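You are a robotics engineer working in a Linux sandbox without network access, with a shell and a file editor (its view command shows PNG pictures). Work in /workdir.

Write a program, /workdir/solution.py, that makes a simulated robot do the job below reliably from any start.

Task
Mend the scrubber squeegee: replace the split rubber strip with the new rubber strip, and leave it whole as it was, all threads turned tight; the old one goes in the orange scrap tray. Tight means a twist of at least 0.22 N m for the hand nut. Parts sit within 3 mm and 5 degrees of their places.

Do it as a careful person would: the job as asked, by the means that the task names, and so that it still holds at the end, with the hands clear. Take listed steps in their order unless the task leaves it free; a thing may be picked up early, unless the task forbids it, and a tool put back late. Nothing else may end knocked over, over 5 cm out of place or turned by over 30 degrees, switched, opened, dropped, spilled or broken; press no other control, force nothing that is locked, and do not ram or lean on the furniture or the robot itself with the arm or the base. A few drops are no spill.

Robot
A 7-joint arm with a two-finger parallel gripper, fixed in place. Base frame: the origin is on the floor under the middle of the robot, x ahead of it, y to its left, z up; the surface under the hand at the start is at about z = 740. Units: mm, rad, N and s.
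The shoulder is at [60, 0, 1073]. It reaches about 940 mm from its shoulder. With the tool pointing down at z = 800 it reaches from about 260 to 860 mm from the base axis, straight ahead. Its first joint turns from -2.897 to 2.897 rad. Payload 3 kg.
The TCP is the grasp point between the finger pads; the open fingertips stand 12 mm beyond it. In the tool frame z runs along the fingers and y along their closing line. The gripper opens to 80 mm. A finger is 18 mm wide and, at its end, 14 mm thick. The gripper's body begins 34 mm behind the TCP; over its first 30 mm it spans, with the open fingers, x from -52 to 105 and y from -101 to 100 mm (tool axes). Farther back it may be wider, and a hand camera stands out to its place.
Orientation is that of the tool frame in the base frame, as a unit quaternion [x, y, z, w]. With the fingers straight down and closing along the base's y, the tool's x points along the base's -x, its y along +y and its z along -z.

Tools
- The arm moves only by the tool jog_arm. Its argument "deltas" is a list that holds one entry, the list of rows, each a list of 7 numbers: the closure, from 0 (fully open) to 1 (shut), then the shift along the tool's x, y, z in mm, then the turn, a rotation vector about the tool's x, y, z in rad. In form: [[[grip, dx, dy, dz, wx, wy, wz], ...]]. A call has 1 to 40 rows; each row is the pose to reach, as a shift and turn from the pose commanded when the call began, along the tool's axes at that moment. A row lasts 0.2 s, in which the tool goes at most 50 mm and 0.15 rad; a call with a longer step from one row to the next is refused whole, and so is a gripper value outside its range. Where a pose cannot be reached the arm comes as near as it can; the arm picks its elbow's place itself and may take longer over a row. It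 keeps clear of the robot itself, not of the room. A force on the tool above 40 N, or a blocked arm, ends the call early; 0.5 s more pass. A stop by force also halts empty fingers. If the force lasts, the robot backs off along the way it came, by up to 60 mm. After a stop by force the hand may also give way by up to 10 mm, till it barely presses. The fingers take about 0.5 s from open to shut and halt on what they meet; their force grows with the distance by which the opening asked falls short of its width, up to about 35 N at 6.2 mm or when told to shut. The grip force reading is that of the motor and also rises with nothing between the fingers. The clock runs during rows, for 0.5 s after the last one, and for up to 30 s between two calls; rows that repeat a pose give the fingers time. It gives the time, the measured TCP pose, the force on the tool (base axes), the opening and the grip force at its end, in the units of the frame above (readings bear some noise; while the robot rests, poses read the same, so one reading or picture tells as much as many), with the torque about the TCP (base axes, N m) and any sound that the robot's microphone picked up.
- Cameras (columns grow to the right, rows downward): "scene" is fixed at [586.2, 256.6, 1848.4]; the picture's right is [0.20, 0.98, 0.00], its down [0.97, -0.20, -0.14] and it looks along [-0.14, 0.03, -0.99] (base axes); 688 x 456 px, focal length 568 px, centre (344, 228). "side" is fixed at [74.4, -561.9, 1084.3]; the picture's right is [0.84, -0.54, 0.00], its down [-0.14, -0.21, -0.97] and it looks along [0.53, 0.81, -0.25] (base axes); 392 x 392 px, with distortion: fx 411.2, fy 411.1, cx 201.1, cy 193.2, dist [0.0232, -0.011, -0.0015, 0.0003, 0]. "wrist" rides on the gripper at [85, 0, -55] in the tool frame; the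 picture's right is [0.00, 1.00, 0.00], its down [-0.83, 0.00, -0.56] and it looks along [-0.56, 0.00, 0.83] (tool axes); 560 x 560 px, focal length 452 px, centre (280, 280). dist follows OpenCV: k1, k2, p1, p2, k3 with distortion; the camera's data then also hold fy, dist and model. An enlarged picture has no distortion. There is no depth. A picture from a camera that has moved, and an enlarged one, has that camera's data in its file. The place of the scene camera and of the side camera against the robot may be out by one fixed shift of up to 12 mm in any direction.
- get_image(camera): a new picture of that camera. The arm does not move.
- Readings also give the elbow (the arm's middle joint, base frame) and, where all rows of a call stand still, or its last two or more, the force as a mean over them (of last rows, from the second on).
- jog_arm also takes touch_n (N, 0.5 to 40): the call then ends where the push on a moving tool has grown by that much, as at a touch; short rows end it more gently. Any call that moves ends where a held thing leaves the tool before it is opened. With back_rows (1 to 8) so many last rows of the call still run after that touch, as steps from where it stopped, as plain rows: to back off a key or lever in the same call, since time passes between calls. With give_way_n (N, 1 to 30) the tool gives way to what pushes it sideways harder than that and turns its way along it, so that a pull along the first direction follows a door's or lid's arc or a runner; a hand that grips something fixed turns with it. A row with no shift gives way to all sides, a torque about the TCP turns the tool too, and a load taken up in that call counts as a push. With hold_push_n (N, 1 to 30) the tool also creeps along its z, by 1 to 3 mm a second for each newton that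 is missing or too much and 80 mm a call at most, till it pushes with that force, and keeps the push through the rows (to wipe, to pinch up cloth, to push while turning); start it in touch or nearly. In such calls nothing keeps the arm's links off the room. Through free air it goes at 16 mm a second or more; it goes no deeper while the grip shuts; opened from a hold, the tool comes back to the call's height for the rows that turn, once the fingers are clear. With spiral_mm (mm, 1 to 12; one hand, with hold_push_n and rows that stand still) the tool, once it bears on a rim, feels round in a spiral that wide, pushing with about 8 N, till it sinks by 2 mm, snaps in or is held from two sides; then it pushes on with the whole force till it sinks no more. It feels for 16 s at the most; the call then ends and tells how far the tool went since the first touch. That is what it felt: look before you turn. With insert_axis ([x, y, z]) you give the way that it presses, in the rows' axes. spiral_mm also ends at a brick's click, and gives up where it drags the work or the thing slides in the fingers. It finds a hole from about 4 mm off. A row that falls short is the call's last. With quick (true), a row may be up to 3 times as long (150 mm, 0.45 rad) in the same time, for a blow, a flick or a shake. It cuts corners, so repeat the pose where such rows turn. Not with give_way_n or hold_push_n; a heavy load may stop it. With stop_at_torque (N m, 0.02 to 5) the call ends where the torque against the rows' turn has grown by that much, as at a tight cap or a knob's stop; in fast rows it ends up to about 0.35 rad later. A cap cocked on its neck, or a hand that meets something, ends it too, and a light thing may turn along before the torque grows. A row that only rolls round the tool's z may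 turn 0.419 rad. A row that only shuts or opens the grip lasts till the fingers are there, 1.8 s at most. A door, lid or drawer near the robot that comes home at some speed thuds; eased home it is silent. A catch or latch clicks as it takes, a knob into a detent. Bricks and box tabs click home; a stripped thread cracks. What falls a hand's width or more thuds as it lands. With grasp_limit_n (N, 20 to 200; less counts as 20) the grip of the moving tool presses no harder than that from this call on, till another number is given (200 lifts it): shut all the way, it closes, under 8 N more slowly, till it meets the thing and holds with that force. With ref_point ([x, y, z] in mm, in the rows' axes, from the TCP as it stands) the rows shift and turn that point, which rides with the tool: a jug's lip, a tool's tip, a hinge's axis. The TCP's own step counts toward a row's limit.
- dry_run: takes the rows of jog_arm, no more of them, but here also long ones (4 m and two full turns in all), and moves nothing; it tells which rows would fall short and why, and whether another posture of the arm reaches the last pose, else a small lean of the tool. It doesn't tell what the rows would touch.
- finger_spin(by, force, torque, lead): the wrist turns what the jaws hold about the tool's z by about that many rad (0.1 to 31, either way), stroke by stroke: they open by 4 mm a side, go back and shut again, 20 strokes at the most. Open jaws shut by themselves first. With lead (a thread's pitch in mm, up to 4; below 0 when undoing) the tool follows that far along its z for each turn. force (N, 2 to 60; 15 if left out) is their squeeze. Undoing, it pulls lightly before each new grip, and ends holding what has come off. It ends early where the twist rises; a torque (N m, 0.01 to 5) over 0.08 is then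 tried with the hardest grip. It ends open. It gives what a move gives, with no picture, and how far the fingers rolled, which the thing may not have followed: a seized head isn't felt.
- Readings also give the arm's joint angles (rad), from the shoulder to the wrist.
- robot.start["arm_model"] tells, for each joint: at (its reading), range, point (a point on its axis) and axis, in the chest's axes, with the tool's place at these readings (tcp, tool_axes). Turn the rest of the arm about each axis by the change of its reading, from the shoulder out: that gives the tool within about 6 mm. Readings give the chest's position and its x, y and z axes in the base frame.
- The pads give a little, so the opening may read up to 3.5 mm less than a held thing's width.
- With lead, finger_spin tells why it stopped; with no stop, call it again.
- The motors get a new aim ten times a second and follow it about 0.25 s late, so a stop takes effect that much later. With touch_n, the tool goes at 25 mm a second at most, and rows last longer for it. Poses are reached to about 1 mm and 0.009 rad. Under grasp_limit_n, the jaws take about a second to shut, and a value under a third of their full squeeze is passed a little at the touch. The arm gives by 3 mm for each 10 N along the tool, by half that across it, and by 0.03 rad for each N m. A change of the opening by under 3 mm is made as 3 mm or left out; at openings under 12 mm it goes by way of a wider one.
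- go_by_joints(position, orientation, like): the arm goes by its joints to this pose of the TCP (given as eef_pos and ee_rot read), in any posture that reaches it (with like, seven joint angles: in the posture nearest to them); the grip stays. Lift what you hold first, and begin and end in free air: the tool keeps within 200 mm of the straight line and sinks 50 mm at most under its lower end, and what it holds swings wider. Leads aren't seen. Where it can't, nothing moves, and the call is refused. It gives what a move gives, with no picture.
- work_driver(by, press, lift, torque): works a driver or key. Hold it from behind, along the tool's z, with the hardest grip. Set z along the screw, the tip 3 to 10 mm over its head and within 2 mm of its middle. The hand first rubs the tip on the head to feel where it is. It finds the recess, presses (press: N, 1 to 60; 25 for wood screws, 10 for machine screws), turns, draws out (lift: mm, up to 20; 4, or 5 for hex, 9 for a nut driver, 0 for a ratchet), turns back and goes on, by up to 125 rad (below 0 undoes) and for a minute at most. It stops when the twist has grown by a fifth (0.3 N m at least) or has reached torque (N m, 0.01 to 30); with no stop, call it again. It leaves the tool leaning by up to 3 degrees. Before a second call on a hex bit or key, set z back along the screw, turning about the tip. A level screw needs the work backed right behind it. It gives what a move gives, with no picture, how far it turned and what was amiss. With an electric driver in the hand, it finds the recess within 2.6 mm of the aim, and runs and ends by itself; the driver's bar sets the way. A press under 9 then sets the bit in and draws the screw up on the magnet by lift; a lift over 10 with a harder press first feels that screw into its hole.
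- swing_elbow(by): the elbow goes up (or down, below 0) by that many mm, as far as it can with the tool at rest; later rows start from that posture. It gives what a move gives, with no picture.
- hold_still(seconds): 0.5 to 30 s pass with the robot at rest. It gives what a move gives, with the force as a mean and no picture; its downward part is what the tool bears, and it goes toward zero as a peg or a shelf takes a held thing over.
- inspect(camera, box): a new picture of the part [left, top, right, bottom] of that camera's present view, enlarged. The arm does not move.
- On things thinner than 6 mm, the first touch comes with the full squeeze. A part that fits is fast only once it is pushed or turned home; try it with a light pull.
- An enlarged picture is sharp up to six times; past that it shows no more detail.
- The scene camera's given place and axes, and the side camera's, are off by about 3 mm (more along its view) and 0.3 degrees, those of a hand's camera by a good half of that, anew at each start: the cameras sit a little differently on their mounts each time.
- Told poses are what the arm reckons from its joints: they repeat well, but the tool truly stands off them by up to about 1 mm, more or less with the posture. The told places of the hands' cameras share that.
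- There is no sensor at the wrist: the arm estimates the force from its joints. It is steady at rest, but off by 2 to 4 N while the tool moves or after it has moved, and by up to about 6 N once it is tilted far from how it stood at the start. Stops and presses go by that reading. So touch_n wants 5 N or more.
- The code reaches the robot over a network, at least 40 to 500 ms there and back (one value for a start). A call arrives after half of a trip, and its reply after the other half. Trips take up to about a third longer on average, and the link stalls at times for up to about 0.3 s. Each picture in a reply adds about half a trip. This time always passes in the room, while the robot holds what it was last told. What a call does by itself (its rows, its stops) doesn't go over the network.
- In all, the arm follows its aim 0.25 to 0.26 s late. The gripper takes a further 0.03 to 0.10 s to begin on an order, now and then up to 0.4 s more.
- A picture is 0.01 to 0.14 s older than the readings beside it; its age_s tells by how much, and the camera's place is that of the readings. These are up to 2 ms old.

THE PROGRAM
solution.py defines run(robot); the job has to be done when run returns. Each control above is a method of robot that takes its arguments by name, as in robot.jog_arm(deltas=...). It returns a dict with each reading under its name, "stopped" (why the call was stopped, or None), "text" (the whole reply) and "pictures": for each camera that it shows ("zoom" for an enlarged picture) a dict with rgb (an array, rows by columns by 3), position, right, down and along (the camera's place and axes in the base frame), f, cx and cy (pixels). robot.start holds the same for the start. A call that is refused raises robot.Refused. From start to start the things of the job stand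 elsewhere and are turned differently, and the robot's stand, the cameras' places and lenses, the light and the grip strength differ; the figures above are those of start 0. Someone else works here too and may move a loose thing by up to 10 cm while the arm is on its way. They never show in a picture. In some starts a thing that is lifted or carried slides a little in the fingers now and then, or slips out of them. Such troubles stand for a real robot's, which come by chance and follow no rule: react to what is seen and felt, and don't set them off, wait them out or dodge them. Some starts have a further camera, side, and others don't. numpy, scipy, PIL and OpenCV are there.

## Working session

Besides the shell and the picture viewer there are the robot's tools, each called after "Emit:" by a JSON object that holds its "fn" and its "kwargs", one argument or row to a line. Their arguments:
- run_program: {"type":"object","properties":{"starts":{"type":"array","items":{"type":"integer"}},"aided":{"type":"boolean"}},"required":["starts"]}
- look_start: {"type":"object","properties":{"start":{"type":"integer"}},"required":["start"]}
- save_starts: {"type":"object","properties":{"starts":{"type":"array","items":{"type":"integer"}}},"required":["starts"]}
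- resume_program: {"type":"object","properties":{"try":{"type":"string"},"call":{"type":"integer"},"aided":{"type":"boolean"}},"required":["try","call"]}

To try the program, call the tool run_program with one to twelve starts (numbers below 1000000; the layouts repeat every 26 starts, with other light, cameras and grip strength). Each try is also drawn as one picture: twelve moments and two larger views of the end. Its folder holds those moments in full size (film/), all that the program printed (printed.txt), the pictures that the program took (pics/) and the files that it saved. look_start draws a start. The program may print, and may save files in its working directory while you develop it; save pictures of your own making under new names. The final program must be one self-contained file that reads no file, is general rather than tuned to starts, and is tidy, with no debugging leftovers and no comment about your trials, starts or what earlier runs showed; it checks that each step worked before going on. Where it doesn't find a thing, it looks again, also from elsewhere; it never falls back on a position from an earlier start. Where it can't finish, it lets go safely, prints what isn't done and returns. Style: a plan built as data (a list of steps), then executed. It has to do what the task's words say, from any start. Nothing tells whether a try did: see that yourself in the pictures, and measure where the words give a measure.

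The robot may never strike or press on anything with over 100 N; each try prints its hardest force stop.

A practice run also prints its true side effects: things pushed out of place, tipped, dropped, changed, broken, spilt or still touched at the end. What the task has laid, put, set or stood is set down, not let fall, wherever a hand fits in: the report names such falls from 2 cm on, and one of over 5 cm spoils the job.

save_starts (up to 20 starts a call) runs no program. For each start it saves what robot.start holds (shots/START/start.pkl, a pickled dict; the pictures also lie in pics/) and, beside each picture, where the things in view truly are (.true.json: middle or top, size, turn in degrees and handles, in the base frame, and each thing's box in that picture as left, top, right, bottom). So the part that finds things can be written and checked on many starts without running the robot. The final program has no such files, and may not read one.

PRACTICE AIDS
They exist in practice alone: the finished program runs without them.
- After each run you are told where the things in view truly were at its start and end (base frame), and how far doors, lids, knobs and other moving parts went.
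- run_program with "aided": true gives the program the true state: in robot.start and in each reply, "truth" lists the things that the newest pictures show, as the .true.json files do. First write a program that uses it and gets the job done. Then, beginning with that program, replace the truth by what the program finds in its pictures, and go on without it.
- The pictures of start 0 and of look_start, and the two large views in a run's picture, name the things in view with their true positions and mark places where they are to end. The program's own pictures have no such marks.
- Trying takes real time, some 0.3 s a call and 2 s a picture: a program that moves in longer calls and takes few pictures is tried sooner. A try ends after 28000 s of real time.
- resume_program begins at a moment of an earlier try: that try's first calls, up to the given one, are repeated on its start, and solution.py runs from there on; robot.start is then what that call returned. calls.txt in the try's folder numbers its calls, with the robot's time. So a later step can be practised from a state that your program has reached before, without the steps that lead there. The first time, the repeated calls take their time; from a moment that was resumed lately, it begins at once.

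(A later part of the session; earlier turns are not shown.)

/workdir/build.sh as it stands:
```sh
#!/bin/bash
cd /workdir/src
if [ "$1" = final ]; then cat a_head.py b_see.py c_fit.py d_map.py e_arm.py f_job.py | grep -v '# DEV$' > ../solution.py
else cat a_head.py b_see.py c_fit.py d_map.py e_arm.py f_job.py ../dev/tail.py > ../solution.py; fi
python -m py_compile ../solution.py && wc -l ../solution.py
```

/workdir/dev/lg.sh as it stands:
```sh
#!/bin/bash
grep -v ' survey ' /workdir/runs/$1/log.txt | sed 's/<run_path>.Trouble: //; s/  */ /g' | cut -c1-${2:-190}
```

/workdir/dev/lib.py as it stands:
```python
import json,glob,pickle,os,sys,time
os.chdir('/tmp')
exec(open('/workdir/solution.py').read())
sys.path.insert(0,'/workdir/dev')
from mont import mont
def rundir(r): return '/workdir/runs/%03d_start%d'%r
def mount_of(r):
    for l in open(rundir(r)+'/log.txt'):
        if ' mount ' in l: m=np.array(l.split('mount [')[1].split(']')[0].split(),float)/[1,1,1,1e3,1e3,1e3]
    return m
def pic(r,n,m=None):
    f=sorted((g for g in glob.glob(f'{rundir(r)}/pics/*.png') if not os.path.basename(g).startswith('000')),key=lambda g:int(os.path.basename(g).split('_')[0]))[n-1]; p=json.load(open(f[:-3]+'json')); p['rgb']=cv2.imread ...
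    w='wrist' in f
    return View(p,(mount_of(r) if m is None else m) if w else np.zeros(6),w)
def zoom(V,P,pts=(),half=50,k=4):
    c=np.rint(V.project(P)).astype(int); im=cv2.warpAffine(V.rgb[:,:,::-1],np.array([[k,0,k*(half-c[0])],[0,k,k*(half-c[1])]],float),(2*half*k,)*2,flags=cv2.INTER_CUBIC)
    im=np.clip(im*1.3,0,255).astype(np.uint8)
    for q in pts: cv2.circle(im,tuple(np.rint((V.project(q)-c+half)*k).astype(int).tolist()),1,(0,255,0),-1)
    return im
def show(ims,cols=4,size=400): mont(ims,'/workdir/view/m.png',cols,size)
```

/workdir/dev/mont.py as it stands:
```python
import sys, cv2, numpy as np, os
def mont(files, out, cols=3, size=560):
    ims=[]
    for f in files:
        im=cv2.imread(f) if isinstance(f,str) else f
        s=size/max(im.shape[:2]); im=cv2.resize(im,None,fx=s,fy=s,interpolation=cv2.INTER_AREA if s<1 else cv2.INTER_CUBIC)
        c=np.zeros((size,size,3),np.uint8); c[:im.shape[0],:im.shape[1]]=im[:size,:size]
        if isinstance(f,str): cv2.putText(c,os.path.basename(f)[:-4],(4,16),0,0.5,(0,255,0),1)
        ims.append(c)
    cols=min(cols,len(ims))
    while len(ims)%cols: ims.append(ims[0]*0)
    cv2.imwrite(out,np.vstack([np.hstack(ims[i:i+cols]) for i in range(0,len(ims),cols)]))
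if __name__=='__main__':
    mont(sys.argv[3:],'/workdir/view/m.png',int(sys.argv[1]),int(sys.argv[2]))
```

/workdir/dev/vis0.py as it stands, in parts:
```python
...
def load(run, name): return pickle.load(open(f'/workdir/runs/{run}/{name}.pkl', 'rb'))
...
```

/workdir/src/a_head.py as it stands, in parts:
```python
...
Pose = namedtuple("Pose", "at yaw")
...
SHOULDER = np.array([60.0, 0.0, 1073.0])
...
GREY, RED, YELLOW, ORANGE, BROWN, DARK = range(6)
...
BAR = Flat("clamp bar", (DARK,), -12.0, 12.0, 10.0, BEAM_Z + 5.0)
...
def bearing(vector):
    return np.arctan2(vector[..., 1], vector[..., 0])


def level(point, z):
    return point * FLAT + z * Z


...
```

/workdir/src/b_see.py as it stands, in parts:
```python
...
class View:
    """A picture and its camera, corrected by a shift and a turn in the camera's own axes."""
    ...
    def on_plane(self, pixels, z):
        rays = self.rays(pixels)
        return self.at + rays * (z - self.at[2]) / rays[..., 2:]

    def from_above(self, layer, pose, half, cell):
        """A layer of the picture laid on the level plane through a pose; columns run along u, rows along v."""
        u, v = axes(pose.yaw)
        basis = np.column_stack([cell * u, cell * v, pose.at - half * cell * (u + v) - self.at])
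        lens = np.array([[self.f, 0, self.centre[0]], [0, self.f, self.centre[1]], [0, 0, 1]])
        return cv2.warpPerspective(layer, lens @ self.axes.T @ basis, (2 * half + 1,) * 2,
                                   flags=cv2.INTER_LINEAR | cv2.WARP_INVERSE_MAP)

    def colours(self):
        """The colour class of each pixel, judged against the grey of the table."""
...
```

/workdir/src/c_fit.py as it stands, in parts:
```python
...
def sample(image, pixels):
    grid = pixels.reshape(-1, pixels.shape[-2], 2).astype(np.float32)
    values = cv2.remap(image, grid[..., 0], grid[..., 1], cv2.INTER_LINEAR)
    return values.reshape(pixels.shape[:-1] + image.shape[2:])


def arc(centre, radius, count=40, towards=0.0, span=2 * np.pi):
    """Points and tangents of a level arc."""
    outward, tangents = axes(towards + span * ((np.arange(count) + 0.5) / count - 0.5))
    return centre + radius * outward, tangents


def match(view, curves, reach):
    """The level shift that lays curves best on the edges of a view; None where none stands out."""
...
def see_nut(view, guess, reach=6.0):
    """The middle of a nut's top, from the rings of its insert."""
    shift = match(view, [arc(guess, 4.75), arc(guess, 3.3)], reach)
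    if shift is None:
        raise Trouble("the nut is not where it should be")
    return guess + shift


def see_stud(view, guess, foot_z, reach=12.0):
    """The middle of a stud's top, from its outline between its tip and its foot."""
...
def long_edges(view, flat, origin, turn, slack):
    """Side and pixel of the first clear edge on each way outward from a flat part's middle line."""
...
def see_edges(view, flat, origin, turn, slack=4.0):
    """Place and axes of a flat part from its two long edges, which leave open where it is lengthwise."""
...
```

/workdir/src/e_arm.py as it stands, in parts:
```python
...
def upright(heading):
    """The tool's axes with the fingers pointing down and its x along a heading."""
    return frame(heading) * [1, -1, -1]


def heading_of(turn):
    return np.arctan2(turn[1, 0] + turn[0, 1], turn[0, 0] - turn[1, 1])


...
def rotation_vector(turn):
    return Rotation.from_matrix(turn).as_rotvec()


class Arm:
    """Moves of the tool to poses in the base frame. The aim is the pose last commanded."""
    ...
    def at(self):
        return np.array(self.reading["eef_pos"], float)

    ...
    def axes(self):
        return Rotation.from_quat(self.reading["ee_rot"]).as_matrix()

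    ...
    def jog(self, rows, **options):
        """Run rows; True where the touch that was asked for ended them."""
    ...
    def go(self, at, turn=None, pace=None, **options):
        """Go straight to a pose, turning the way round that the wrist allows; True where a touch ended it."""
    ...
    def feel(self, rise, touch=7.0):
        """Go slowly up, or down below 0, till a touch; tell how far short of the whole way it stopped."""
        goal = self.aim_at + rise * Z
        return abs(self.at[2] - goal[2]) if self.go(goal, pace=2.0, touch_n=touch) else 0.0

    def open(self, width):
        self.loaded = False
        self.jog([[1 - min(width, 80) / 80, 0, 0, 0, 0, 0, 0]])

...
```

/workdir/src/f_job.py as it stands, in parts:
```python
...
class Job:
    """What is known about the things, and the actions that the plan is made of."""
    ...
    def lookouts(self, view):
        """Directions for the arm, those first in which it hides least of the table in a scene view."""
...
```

View /workdir/view/m.png

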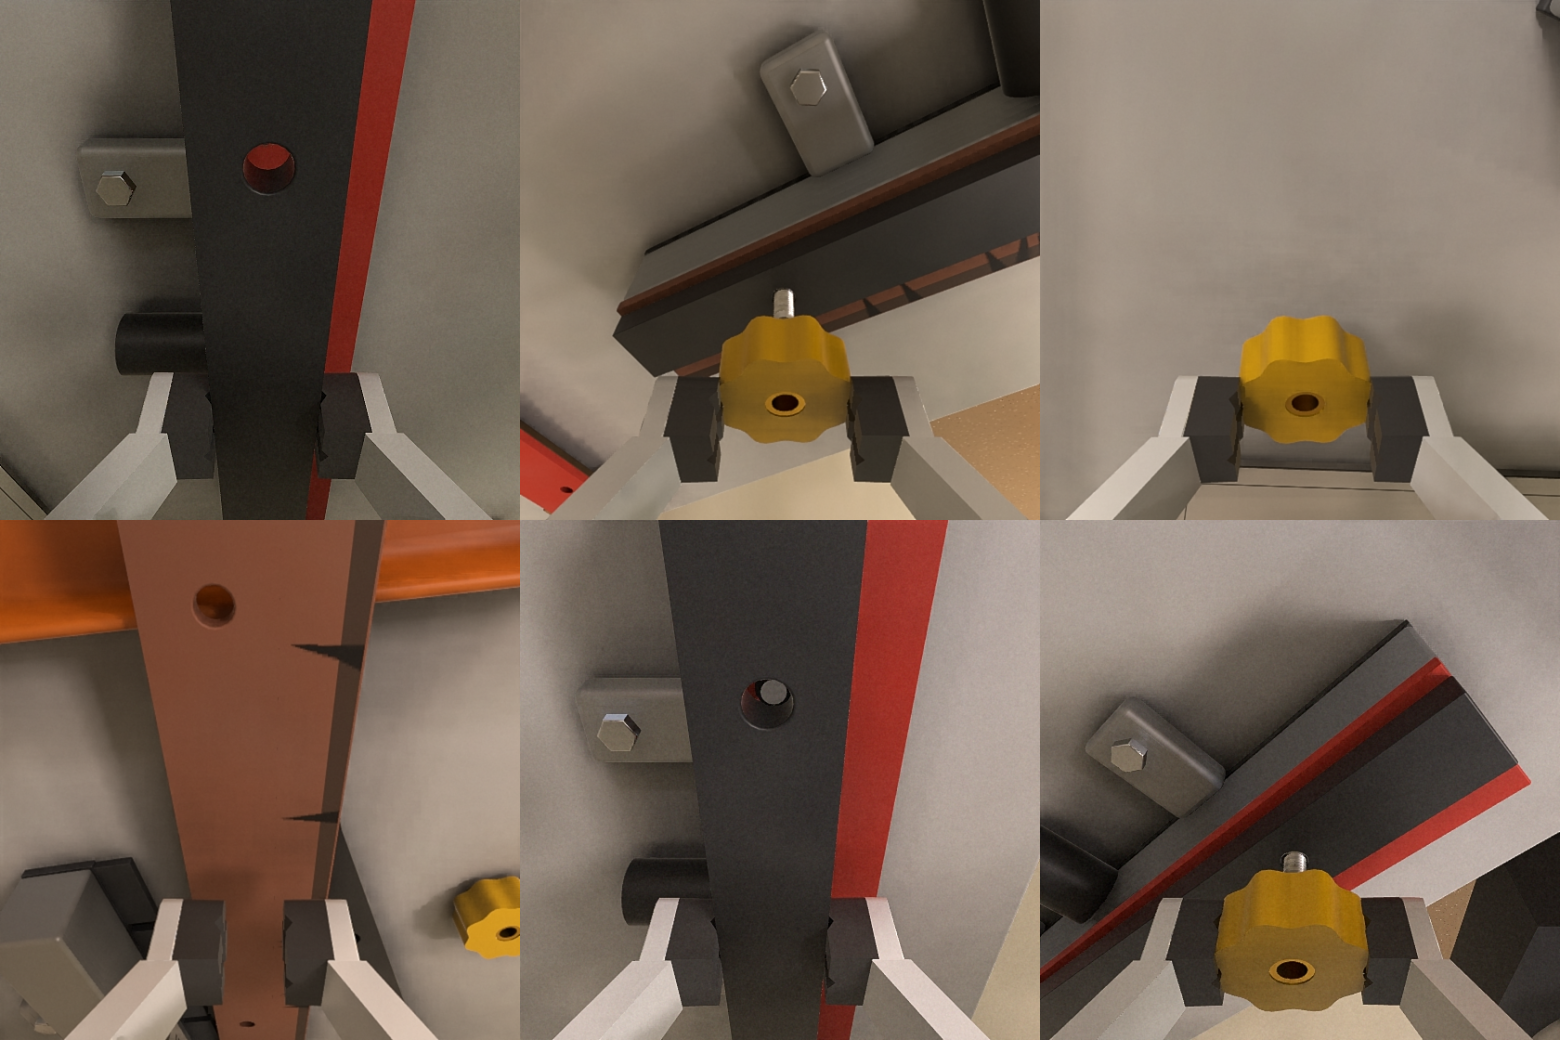

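```bash
cd /workdir && cat > dev/t17.py <<'E'
exec(open('/workdir/dev/lib.py').read())
ims=[]
for r,n,off in (((17,5),73,[-39.16,-0.12,2.76]),((17,8),65,[-40.86,0.02,2.37])):
    V=pic(r,n); at=V.tool_at+V.tool_axes@np.array(off); turn=V.tool_axes@upright(0).T
    for room in (4,2.5):
        e=long_edges(V,BAR,at,turn,room)
        P=V.on_plane(e[:,1:],at[2]); q=(P-at)@turn
        for s in (-1,1): print(room,s,q[e[:,0]==s][::4,:2].round(1).tolist())
    o,t=see_edges(V,BAR,at,turn); print((o-at)@turn,np.degrees(t[2,0]))
E
python dev/t17.py; dev/lg.sh 017_start8 | sed -n '/screw the first/,/second/p' | grep 'held\|nut \[\|T ' | head -30
```

```text
4 -1 [[55.8, -12.2], [63.8, -12.2], [71.8, -12.2], [79.8, -12.2], [87.9, -12.4], [113.9, -12.4]]
4 1 [[55.8, 8.5], [63.8, 8.5], [71.8, 8.1], [79.8, 11.7], [87.9, 9.2], [113.9, 11.7]]
2.5 -1 [[55.8, -12.2], [63.8, -12.2], [71.8, -12.2], [79.8, -12.2], [87.9, -12.4], [113.9, -12.4]]
2.5 1 [[55.8, 9.6], [63.8, 10.4], [71.8, 9.9], [79.8, 11.7], [87.9, 10.3], [113.9, 11.7]]
[ -0.    -4.6  -19.76] 9.515933707260642
4 -1 [[59.9, -11.9], [67.9, -11.9], [75.9, -11.9], [83.9, -11.9], [110.0, -11.8], [118.0, -11.8]]
4 1 [[59.9, 8.4], [67.9, 12.1], [75.9, 8.2], [83.9, 12.2], [109.9, 12.2], [118.0, 12.3]]
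2.5 -1 [[59.9, -11.9], [67.9, -11.9], [75.9, -11.9], [83.9, -11.9], [110.0, -11.8], [118.0, -11.8]]
2.5 1 [[59.9, 10.1], [67.9, 12.1], [75.9, 10.3], [83.9, 12.2], [109.9, 12.2], [118.0, 12.3]]
[  0.04  -5.3  -28.94] 13.391805641616365
[319 p78] near first hand nut [ 375.71 -322.47 757. ] 0.00 0.87
[321 p79] nut [ 374.51 -320.81 757. ] [ 374.44 -320.72 757.41]
[327 p80] T in hand hand nut [1.09 0.12 5.4 0. ]
[328 p81] held first hand nut [ 1.29 -0.02 -3.72] [-0.08 0.14 0. ]
[333 p83] held first hand nut [ 1.29 -0.06 -3.79] [-0.08 0.14 0. ]
[335 p84] held first hand nut [ 1.29 -0.06 -3.75] [-0.08 0.14 0. ]
[339 p85] held first hand nut [ 1.29 -0.1 -3.75] [-0.08 0.14 0. ]
[341 p86] held first hand nut [ 1.29 -0.06 -3.7 ] [-0.08 0.14 0. ]
[343 p87] held first hand nut [ 1.29 -0.02 -3.67] [-0.08 0.14 0. ]
[344 p87] T in hand hand nut [ 1.49 -0.02 4. 3. ]
[347 p88] held first hand nut [ 1.29 -0.07 -4.54] [-0.08 0.14 0. ]
[349 p89] held first hand nut [ 1.29 -0.07 -4.5 ] [-0.08 0.14 0. ]
[351 p90] held first hand nut [ 1.29 -0.03 -4.5 ] [-0.08 0.14 0. ]
[353 p91] held first hand nut [ 1.29 -0.07 -4.5 ] [-0.08 0.14 0. ]
[359 p92] held first hand nut [ 1.29 -0.03 -4.74] [-0.08 0.14 0. ]
[370 p94] near first hand nut [ 375.24 -323.36 757. ] 0.00 0.88
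[372 p95] nut [ 374.12 -322.12 757. ] [ 374.07 -321.93 757.55]
[378 p96] T in hand hand nut [ 0.27 -0.14 4.8 0. ]
[379 p97] held first hand nut [ 0.38 0.05 -4.09] [-0. -0. 0.]
[384 p99] held first hand nut [ 0.38 -0.06 -4.14] [-0. -0. 0.]
[386 p100] held first hand nut [ 0.38 -0.07 -4.12] [-0. 0. 0.]
[390 p101] held first hand nut [ 0.38 -0.07 -4.12] [-0. -0. 0.]
[392 p102] held first hand nut [ 0.38 -0.07 -4.07] [-0. 0. 0.]
[395 p102] T in hand hand nut [0.21 0.09 3.5 3. ]
[396 p103] held first hand nut [ 0.38 -0.05 -4.49] [0. 0. 0.]
[398 p104] held first hand nut [ 0.38 -0.05 -4.47] [0. 0. 0.]
[400 p105] held first hand nut [ 0.38 -0.05 -4.47] [0. 0. 0.]
[402 p106] held first hand nut [ 0.38 -0.05 -4.47] [0. 0. 0.]
[408 p107] held first hand nut [ 0.38 -0.06 -4.42] [0. 0. 0.]
[419 p109] near first hand nut [ 373.43 -324.67 757. ] 0.00 0.87
```

```bash
cd /workdir && cat > dev/t17.py <<'E'
exec(open('/workdir/dev/lib.py').read())
ims=[]
for r,n,off in (((17,5),73,[-39.16,-0.12,2.76]),((17,8),65,[-40.86,0.02,2.37])):
    V=pic(r,n); at=V.tool_at+V.tool_axes@np.array(off); turn=V.tool_axes@upright(0).T
    e=long_edges(V,BAR,at,turn,4)
    im=np.clip(V.rgb[:,:,::-1]*2,0,255).astype(np.uint8).copy()
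    for q in e: cv2.circle(im,(int(q[1]),int(q[2])),2,(0,255,0) if q[0]>0 else (255,0,0),-1)
    ims.append(im)
V=pic((17,8),83); ims.append(np.clip(V.rgb[:,:,::-1],0,255).astype(np.uint8))
V=pic((17,8),82); ims.append(np.clip(V.rgb[:,:,::-1],0,255).astype(np.uint8))
show(ims,2,560)
E
python dev/t17.py
```

```text
(no output)
```

View /workdir/view/m.png

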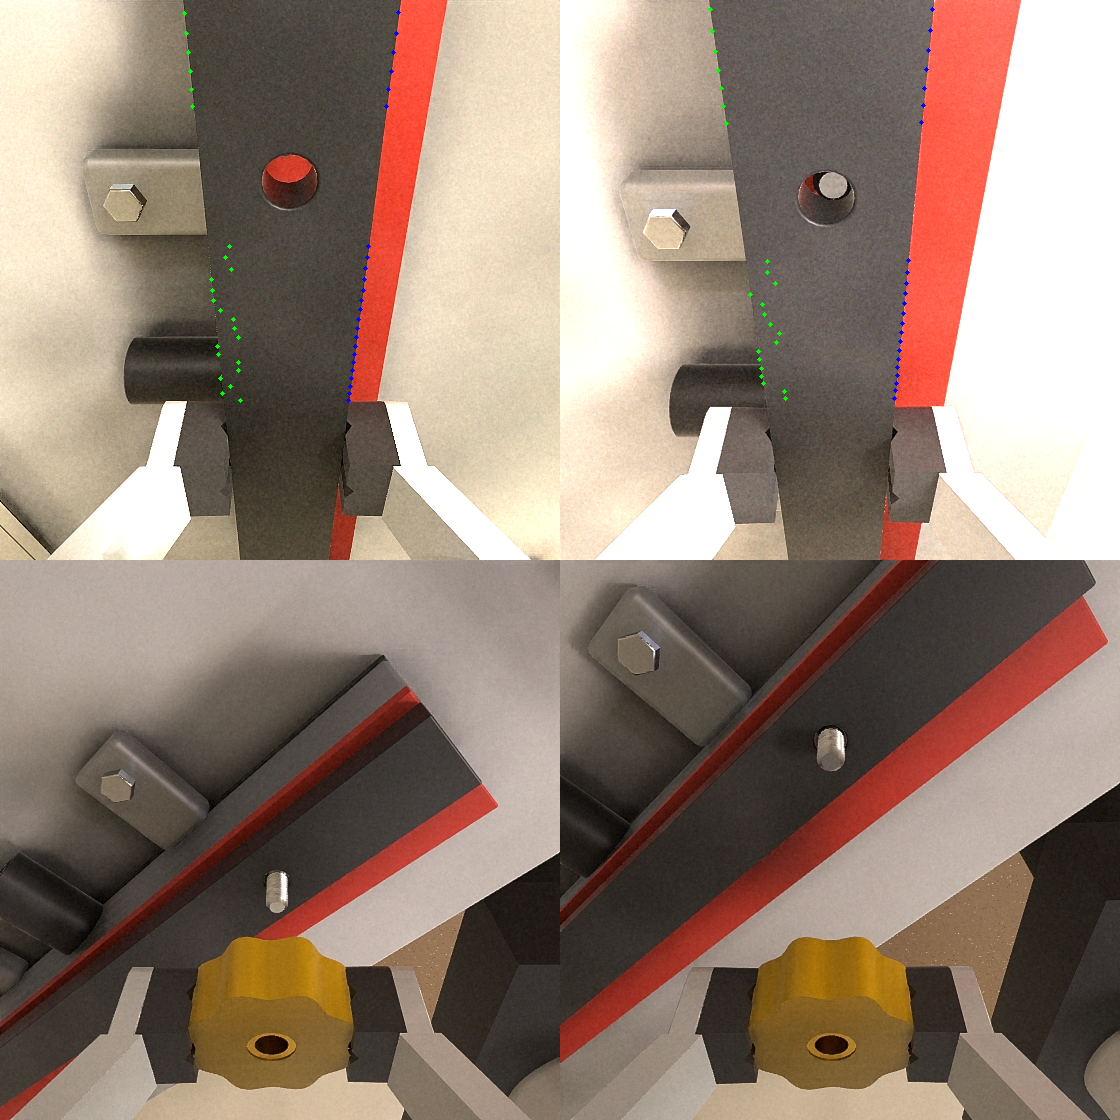

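```bash
cd /workdir && cat > dev/t17.py <<'E'
exec(open('/workdir/dev/lib.py').read())
ims=[]
r=(17,8)
for n in (82,83,98,99,113,114,128,129):
    V=pic(r,n); g=np.array([283.,-226,802])
    try: s=see_stud(V,g,791.)
    except Trouble as e: print(n,e); continue
    print(n,s,match.last, V.tool_at, np.degrees(heading_of(V.tool_axes)))
    ims.append(zoom(V,s,np.vstack([arc(s,2.0,20)[0],arc(s-11*Z,3.0,20)[0]]),40,5))
show(ims,4,400)
E
python dev/t17.py;  dev/lg.sh 017_start8 | grep 'studs\|nut top' | tail -9; dev/lg.sh 017_start8 | sed -n '/screw the first/,/second/p' | grep 'held\|nut \[\|T ' | tail -9
```

```text
82 [ 282.82 -226.64  802.  ] (np.float64(1.3304229828635596), np.float64(11.193128017637891)) [ 283.25 -182.72  837.59] -90.45250345738394
83 [ 282.62 -226.56  802.  ] (np.float64(1.4407252005705378), np.float64(9.941881570840508)) [ 283.48 -226.8   839.42] -90.32476315873988
98 [ 282.58 -226.78  802.  ] (np.float64(1.2515275407858353), np.float64(10.743353132103367)) [ 284.24 -183.17  837.51] -90.77052755161222
99 [ 282.74 -226.72  802.  ] (np.float64(1.3770127323669719), np.float64(9.303907658484286)) [ 282.44 -227.85  839.73] -90.73297636215466
113 [ 282.74 -226.68  802.  ] (np.float64(1.4040210794647565), np.float64(12.18062586678957)) [ 283.49 -182.28  837.53] -90.55722335468606
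114 [ 282.82 -226.56  802.  ] (np.float64(1.3792701296484742), np.float64(9.401892508418237)) [ 283.   -227.74  840.31] -90.40570618818386
128 [ 282.96 -226.72  802.  ] (np.float64(1.333680258082454), np.float64(11.512203539281217)) [ 283.82 -183.49  837.53] -90.37497337676565
129 [ 282.66 -226.38  802.  ] (np.float64(1.4283548745434205), np.float64(9.735915453275556)) [ 282.38 -226.38  840.38] -90.32474978219449
[213 p45] studs [[ 430.67 -91.6 802. ] [ 283.3 -226.83 802. ]] 200.01
[228 p51] STEP lay the clamp bar on the studs
[260 p60] studs [[ 430.25 -91.22 802. ] [ 283.01 -226.5 802. ]] 199.96
[270 p65] TROUBLE the clamp bar does not go over the studs < carry_out lay_on match [ 0.83 10.53]
[301 p72] studs [[ 430.66 -91.44 802. ] [ 283.24 -226.63 802. ]] 200.02
[509 p133] nut top [ 283.5 -225.12 809.28] [ 283.2 -224.3 806.6]
[514 p135] nut top [ 283.58 -225.89 808.77] [ 283.8 -225. 804.9]
[610 p148] nut top [429.65 -91.36 809.29] [429.5 -90.5 805.8]
[615 p150] nut top [430.53 -92.66 808.86] [429.1 -91.6 804.9]
[468 p124] near first hand nut [ 371.97 -325.56 757. ] 0.00 0.87
[470 p125] nut [ 371.03 -323.88 757. ] [ 370.89 -323.72 757.8 ]
[474 p125] T hand nut [ 370. -324. 749. 130. 0.]
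[477 p127] held first hand nut [ 1.25 0.05 -3. ] [-0.08 0.14 0. ]
[482 p129] held first hand nut [ 1.25 -0.07 -3.03] [-0.08 0.14 0. ]
[484 p130] held first hand nut [ 1.25 -0.07 -3. ] [-0.08 0.14 0. ]
[486 p131] held first hand nut [ 1.25 -0.07 -3. ] [-0.08 0.14 0. ]
[560 p136] near first hand nut [ 283.65 -226.07 808. ] 0.00 0.87
[562 p137] nut [ 282.49 -227.31 808. ] [ 282.6 -227.36 807.88]
```

View /workdir/view/m.png

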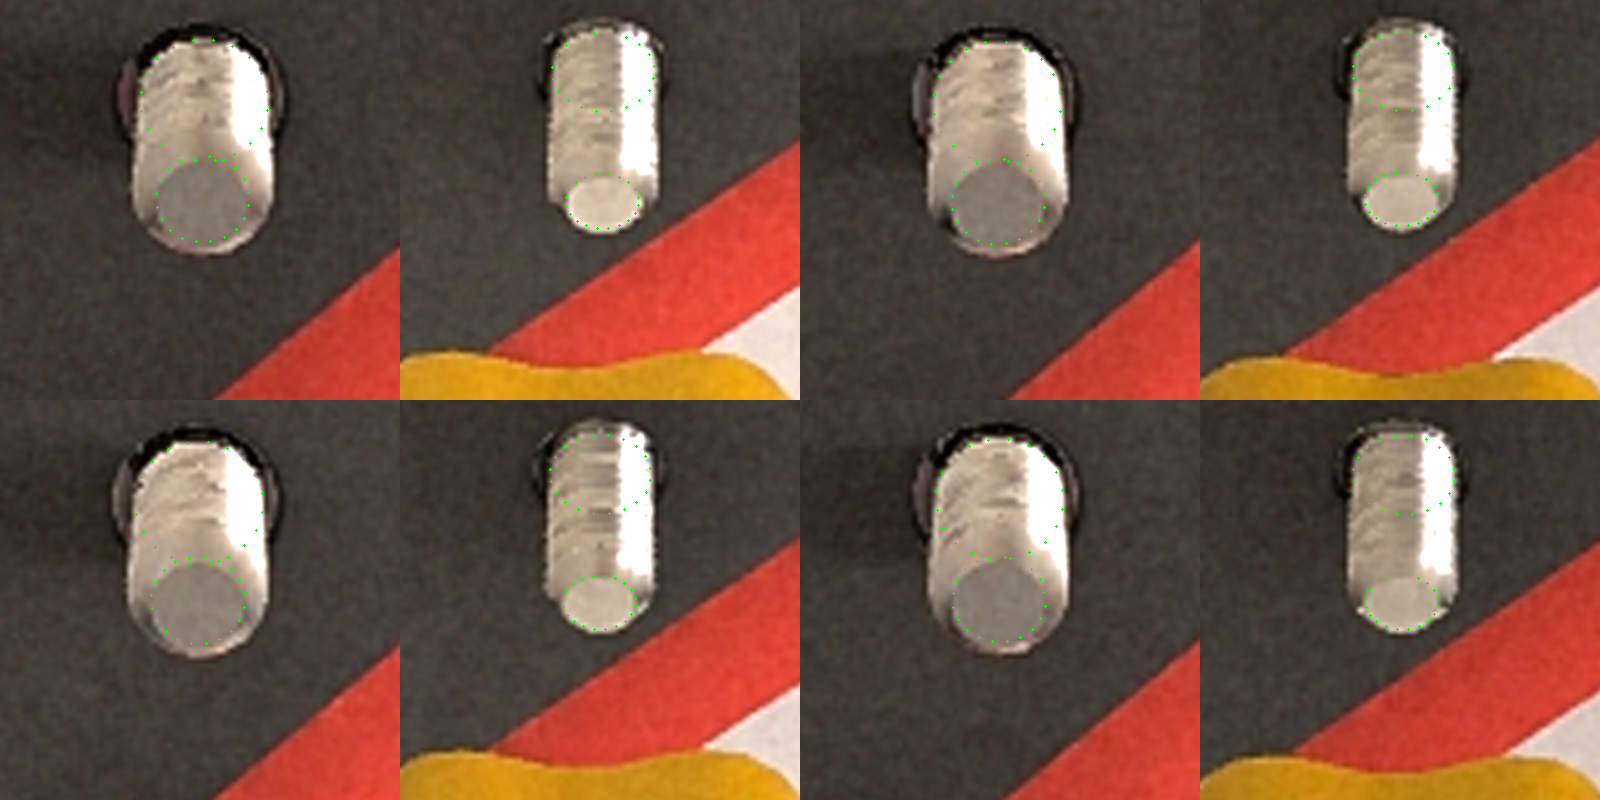

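```bash
cd /workdir && sed -n 333,340p runs/017_start8/calls.txt && cat src/a_head.py src/b_see.py src/c_fit.py src/d_map.py src/e_arm.py > solution.py && cat >> solution.py <<'E'

np.set_printoptions(precision=2, suppress=True, linewidth=200)
def run(robot):
    arm = Arm(robot); arm.closure = 1; arm.loaded = True
    p0 = arm.at
    print(p0, np.degrees(rotation_vector(arm.axes @ upright(heading_of(arm.axes)).T)), arm.reading['contact_force'], arm.reading['joint angles'])
    for k in range(12):
        arm.jog([[1,0,0,1,0,0,0]])
        print(arm.at - p0, np.degrees(rotation_vector(arm.axes @ upright(heading_of(arm.axes)).T)), arm.reading['contact_force'], [ (np.array(t.get('centre', t.get('top'))), t.get('tilt')) for t in arm.reading.get('truth', []) if 'nut' in t['name']][:2])
        if arm.reading['contact_force'][2] > 14: break
E
```

```text
333 554.2 s get_image
334 555.4 s jog_arm
335 555.5 s get_image
336 557.3 s jog_arm
337 558.2 s jog_arm
338 559.0 s jog_arm
339 559.1 s get_image
340 560.3 s jog_arm
```

Emit:
{"fn": "resume_program", "kwargs": {
  "try": "017_start8",
  "call": 335,
  "aided": true
}}

```text
start 8: the program ran to its end; ended at 564 s after 10 calls; force stops 1, the hardest at 40 N; side effects: hand nut is still touched; picture: runs/018_start8/film.png
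truly, at the start (base frame, mm): scrubber squeegee middle [366.0, -167.0, 771.0], turned -138.0 degrees; new rubber strip middle [685.0, 70.0, 756.0], turned 136.0 degrees; clamp bar middle [356.0, -157.0, 786.0], turned -138.0 degrees; hand nut middle [430.0, -90.0, 799.0], turned -138.0 degrees; hand nut middle [282.0, -225.0, 799.0], turned -138.0 degrees; split rubber strip middle [351.0, -152.0, 778.0], turned -138.0 degrees; orange scrap tray top [234.0, -413.0, 744.0], turned -128.0 degrees; squeegee leaflet middle [672.0, -350.0, 873.0], turned -154.0 degrees; scrap tray middle [234.0, -413.0, 755.0], turned -128.0 degrees
truly, at the end (base frame, mm): scrubber squeegee middle [366.0, -169.0, 771.0], turned -137.0 degrees; new rubber strip middle [352.0, -153.0, 778.0], turned -137.0 degrees; clamp bar middle [357.0, -159.0, 786.0], turned -138.0 degrees; hand nut middle [492.0, 32.0, 748.0], turned 36.0 degrees; hand nut middle [283.0, -226.0, 805.0], turned -112.0 degrees; split rubber strip middle [236.0, -415.0, 746.0], turned 143.0 degrees; orange scrap tray top [234.0, -413.0, 744.0], turned -128.0 degrees; scrap tray middle [234.0, -413.0, 755.0], turned -128.0 degrees; squeegee leaflet middle [672.0, -350.0, 873.0], turned -154.0 degrees
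[ 282.7 -224.6  819.1] [ 0.24 -0.08  0.  ] [-2.3, 0.6, -0.3] [-1.806, -0.016, 1.045, 2.972, 0.105, 0.18, -2.433]
[ 0.5 -0.3 -0.5] [ 0.24 -0.08  0.  ] [-1.3, 0.5, -1.2] [(array([492.,  32., 748.]), 0), (array([ 283., -226.,  814.]), 0)]
[ 0.4 -0.2 -1.5] [ 0.24 -0.08  0.  ] [-0.9, 0.9, -0.3] [(array([492.,  32., 748.]), 0), (array([ 283., -226.,  813.]), 0)]
[ 0.5 -0.3 -2.3] [ 0.24 -0.08  0.  ] [-0.6, 2.2, 0.3] [(array([492.,  32., 748.]), 0), (array([ 283., -226.,  812.]), 0)]
[ 0.7 -0.2 -3.5] [ 0.24 -0.08  0.  ] [0.7, 2.0, -0.6] [(array([492.,  32., 748.]), 0), (array([ 283., -226.,  811.]), 0)]
[ 0.7 -0.1 -4.5] [ 0.24 -0.08  0.  ] [-0.7, 0.5, -0.7] [(array([492.,  32., 748.]), 0), (array([ 283., -226.,  810.]), 0)]
[ 0.5 -0.1 -5.6] [ 0.24 -0.08  0.  ] [1.2, 0.7, 0.1] [(array([492.,  32., 748.]), 0), (array([ 283., -226.,  809.]), 0)]
[ 0.4 -0.1 -6.6] [ 0.24 -0.08  0.  ] [-0.3, 1.1, 1.3] [(array([492.,  32., 748.]), 0), (array([ 283., -226.,  808.]), 0)]
[ 0.4  0.  -7.5] [ 0.24 -0.08  0.  ] [-1.7, 2.3, -0.2] [(array([492.,  32., 748.]), 0), (array([ 283., -226.,  807.]), 0)]
[-0.3  0.3 -9. ] [ 0.24 -0.08  0.  ] [-2.2, 1.4, -7.0] [(array([492.,  32., 748.]), 0), (array([ 283., -226.,  805.]), 0)]
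[ 0.   0.1 -9.1] [ 0.16 -0.    0.  ] [-12.9, 6.0, 16.2] [(array([492.,  32., 748.]), 0), (array([ 283., -226.,  805.]), 0)]
```

```bash
cd /workdir && cat src/a_head.py src/b_see.py src/c_fit.py src/d_map.py src/e_arm.py > solution.py && cat >> solution.py <<'E'

np.set_printoptions(precision=2, suppress=True, linewidth=200)
def run(robot):
    arm = Arm(robot); arm.closure = 1; arm.loaded = True
    p0 = arm.at
    def show(tag): print(tag, arm.at - p0, np.degrees(rotation_vector(arm.axes @ upright(heading_of(arm.axes)).T)), arm.reading['contact_force'], arm.reading['ft_torque'], str(arm.reading['stopped'])[:60])
    for dx, dy in ((0,0),(0,0),(1,0),(-1,0),(0,1),(0,-1)):
        arm.go(p0 + [dx, dy, 0]); show('hover')
        arm.feel(-7, touch=6); show('   end')
        arm.go(level(arm.aim_at, p0[2]))
E
```

```text
(no output)
```

Emit:
{"fn": "resume_program", "kwargs": {
  "try": "017_start8",
  "call": 335
}}

```text
start 8: the program ran to its end; ended at 576 s after 18 calls; force stops 0; side effects: hand nut is still touched; picture: runs/019_start8/film.png
truly, at the start (base frame, mm): scrubber squeegee middle [366.0, -167.0, 771.0], turned -138.0 degrees; new rubber strip middle [685.0, 70.0, 756.0], turned 136.0 degrees; clamp bar middle [356.0, -157.0, 786.0], turned -138.0 degrees; hand nut middle [430.0, -90.0, 799.0], turned -138.0 degrees; hand nut middle [282.0, -225.0, 799.0], turned -138.0 degrees; split rubber strip middle [351.0, -152.0, 778.0], turned -138.0 degrees; orange scrap tray top [234.0, -413.0, 744.0], turned -128.0 degrees; squeegee leaflet middle [672.0, -350.0, 873.0], turned -154.0 degrees; scrap tray middle [234.0, -413.0, 755.0], turned -128.0 degrees
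truly, at the end (base frame, mm): scrubber squeegee middle [366.0, -169.0, 771.0], turned -137.0 degrees; new rubber strip middle [352.0, -153.0, 778.0], turned -137.0 degrees; clamp bar middle [357.0, -159.0, 786.0], turned -137.0 degrees; hand nut middle [492.0, 32.0, 748.0], turned 36.0 degrees; hand nut middle [283.0, -227.0, 815.0], turned -112.0 degrees; split rubber strip middle [236.0, -415.0, 746.0], turned 143.0 degrees; orange scrap tray top [234.0, -413.0, 744.0], turned -128.0 degrees; scrap tray middle [234.0, -413.0, 755.0], turned -128.0 degrees; squeegee leaflet middle [672.0, -350.0, 873.0], turned -154.0 degrees
hover [ 0.1 -0.1  0.1] [ 0.24 -0.08  0.  ] [-2.3, 0.6, -0.3] [-0.23, -0.19, 0.16] None
   end [ 0.1 -0.3 -4.6] [ 0.24 -0.08  0.  ] [-0.2, 0.2, -0.4] [-0.19, 0.01, 0.11] stopped in row 4: the force on the tool changed by as much a
hover [ 0.  -0.3 -0.7] [ 0.24 -0.08  0.  ] [-0.7, 1.3, 0.0] [-0.33, -0.03, 0.01] None
   end [-0.1 -0.3 -6.8] [ 0.16 -0.16 -0.  ] [0.4, 1.5, 0.1] [-0.16, 0.22, 0.13] None
hover [ 1.6 -0.3  0.6] [ 0.24 -0.08  0.  ] [-1.5, 2.0, 0.0] [-0.34, 0.03, 0.02] None
   end [ 1.1 -0.4 -4.1] [ 0.24 -0.08  0.  ] [-1.8, 0.8, 1.0] [-0.18, 0.31, 0.19] stopped in row 4: the force on the tool changed by as much a
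hover [-1.1  0.4 -0.6] [ 0.24 -0.08  0.  ] [1.1, 2.6, -0.4] [-0.42, 0.24, 0.12] None
   end [-0.7 -0.2 -7.1] [ 0.24 -0.08  0.  ] [-2.0, 0.2, -0.5] [-0.09, -0.07, 0.23] None
hover [ 0.3  0.8 -0.4] [ 0.24 -0.08  0.  ] [-0.4, 0.7, 0.3] [-0.28, 0.16, 0.12] None
   end [ 0.   0.5 -5. ] [ 0.24 -0.08  0.  ] [-1.5, -0.5, -1.9] [-0.03, -0.08, 0.03] stopped in row 4: the force on the tool changed by as much a
hover [ 0.9 -0.5  0.2] [ 0.24 -0.08  0.  ] [-1.4, 0.7, 0.6] [-0.15, -0.06, 0.07] None
   end [ 0.  -0.4 -6.8] [ 0.24 -0.08  0.  ] [-0.7, 1.7, 1.2] [-0.23, 0.0, 0.36] None
```

```bash
cd /workdir && ./build.sh && ls shots | tr '\n' ' ' && cat > dev/t17.py <<'E'
exec(open('/workdir/dev/lib.py').read())
for s in range(26):
    st=pickle.load(open(f'/workdir/shots/{s}/start.pkl','rb'))
    V=View(st['pictures']['scene']); L=Job.lookouts(None,V)
    print(s,'start az %.2f'%bearing(np.array(st['eef_pos'])-SHOULDER), np.array(L)[:4])
E
python dev/t17.py
```

```text
1171 ../solution.py
0 1 10 11 12 13 14 15 16 17 18 19 2 20 21 22 23 24 25 3 4 5 6 7 8 9 0 start az 0.82 [-0.64  1.96 -0.24  1.56]
1 start az -1.37 [-1.88  0.72 -1.48 -0.13]
2 start az 1.14 [-0.96  1.64 -0.56  1.24]
3 start az 0.74 [2.24 0.44 0.89 1.79]
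4 start az 1.37 [-0.82  1.78 -0.42  0.03]
5 start az 1.96 [0.06 0.46 2.26 1.81]
6 start az 0.94 [ 2.11  0.31 -0.09  0.76]
7 start az 1.53 [0.   0.4  2.2  1.75]
8 start az -0.61 [-1.64  0.96 -1.24  0.56]
9 start az 1.34 [ 1.81 -0.79  1.41 -0.39]
10 start az 1.87 [-0.16  2.44  0.24  2.04]
11 start az 1.03 [ 1.68 -0.92 -0.52  0.38]
12 start az 1.16 [-0.72  1.88 -0.32  0.13]
13 start az 1.39 [-0.18  2.42  0.22  2.02]
14 start az 1.20 [ 2.39 -0.21  0.19  1.99]
15 start az 1.94 [0.06 0.46 2.26 1.36]
16 start az -0.33 [-0.97  1.63  1.23 -0.57]
17 start az -1.06 [-1.17  0.63 -1.57  1.03]
18 start az -0.24 [-1.71  0.89 -1.31  0.49]
19 start az 0.07 [-0.97  1.63 -0.57  1.23]
20 start az -0.45 [-1.18  0.62  1.02 -1.58]
21 start az 0.96 [-0.91  1.69 -0.51 -0.06]
22 start az 0.39 [ 0.7 -1.1 -1.5  1.1]
23 start az 1.43 [ 0.34  2.14 -0.06  1.69]
24 start az -0.93 [-0.7   0.2  -0.25 -1.15]
25 start az 1.69 [0.04 0.44 2.24 1.34]
```

View /workdir/runs/017_start3/film/11_389s.png

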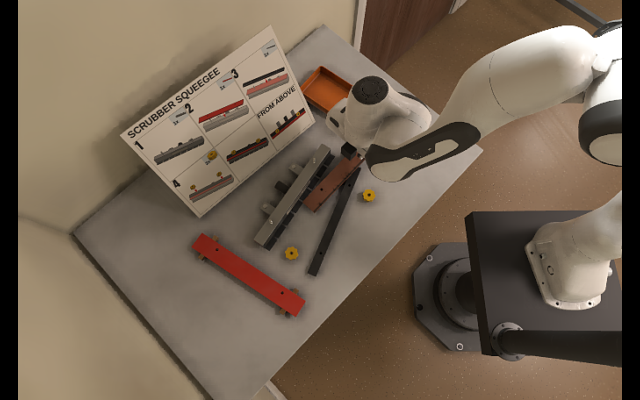

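```bash
cd /workdir && cat > dev/t17.py <<'E'
exec(open('/workdir/dev/lib.py').read())
r=(17,8); ims=[]
V=pic(r,4); top=see_nut(V,np.array([282.62,-225.22,808.1]))
im=V.from_above(V.rgb,Pose(top,0.0),250,0.1)[:,:,::-1].astype(np.uint8).copy()
yy=V.from_above((V.colours()==YELLOW).astype(np.float32),Pose(top,0.0),250,0.1)
away=bearing(top-V.at)
rs=np.arange(10,22,0.05); out=[]
for a in away+np.radians(np.arange(-50,51,2.5)):
    px=250+10*rs[:,None]*np.array([np.cos(a),np.sin(a)]); v=sample(yy,px[None])[0]; out.append(rs[np.argmax(v<0.5)])
print(np.array(out))
ims.append(im)
V=pic(r,83); at=V.tool_at+V.tool_axes@np.array([1.29,-0.06,-3.79])
h=heading_of(V.tool_axes); t=np.linspace(0,2*np.pi,120)
star=at+(15.6-0.9*np.cos(8*t))[:,None]*axes(h+t)[0]
ims.append(zoom(V,at-5*Z,np.vstack([star,star-12*Z]),100,3))
p=json.load(open('/workdir/start0/pics/000_side.json')); im=cv2.imread('/workdir/start0/pics/000_side.png'); ims.append(im)
show(ims,3,520)
E
python dev/t17.py
```

```text
[16.8  16.8  16.85 16.8  16.5  16.25 15.8  15.55 15.25 15.1  15.   14.85 15.   15.15 15.55 15.85 16.25 16.7  16.85 17.1  17.05 16.8  16.55 16.3  16.   15.7  15.3  15.15 15.1  15.45 15.65 15.95 16.1  16.4  16.9  17.05
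 17.3  17.45 17.35 17.2  17.1 ]
```

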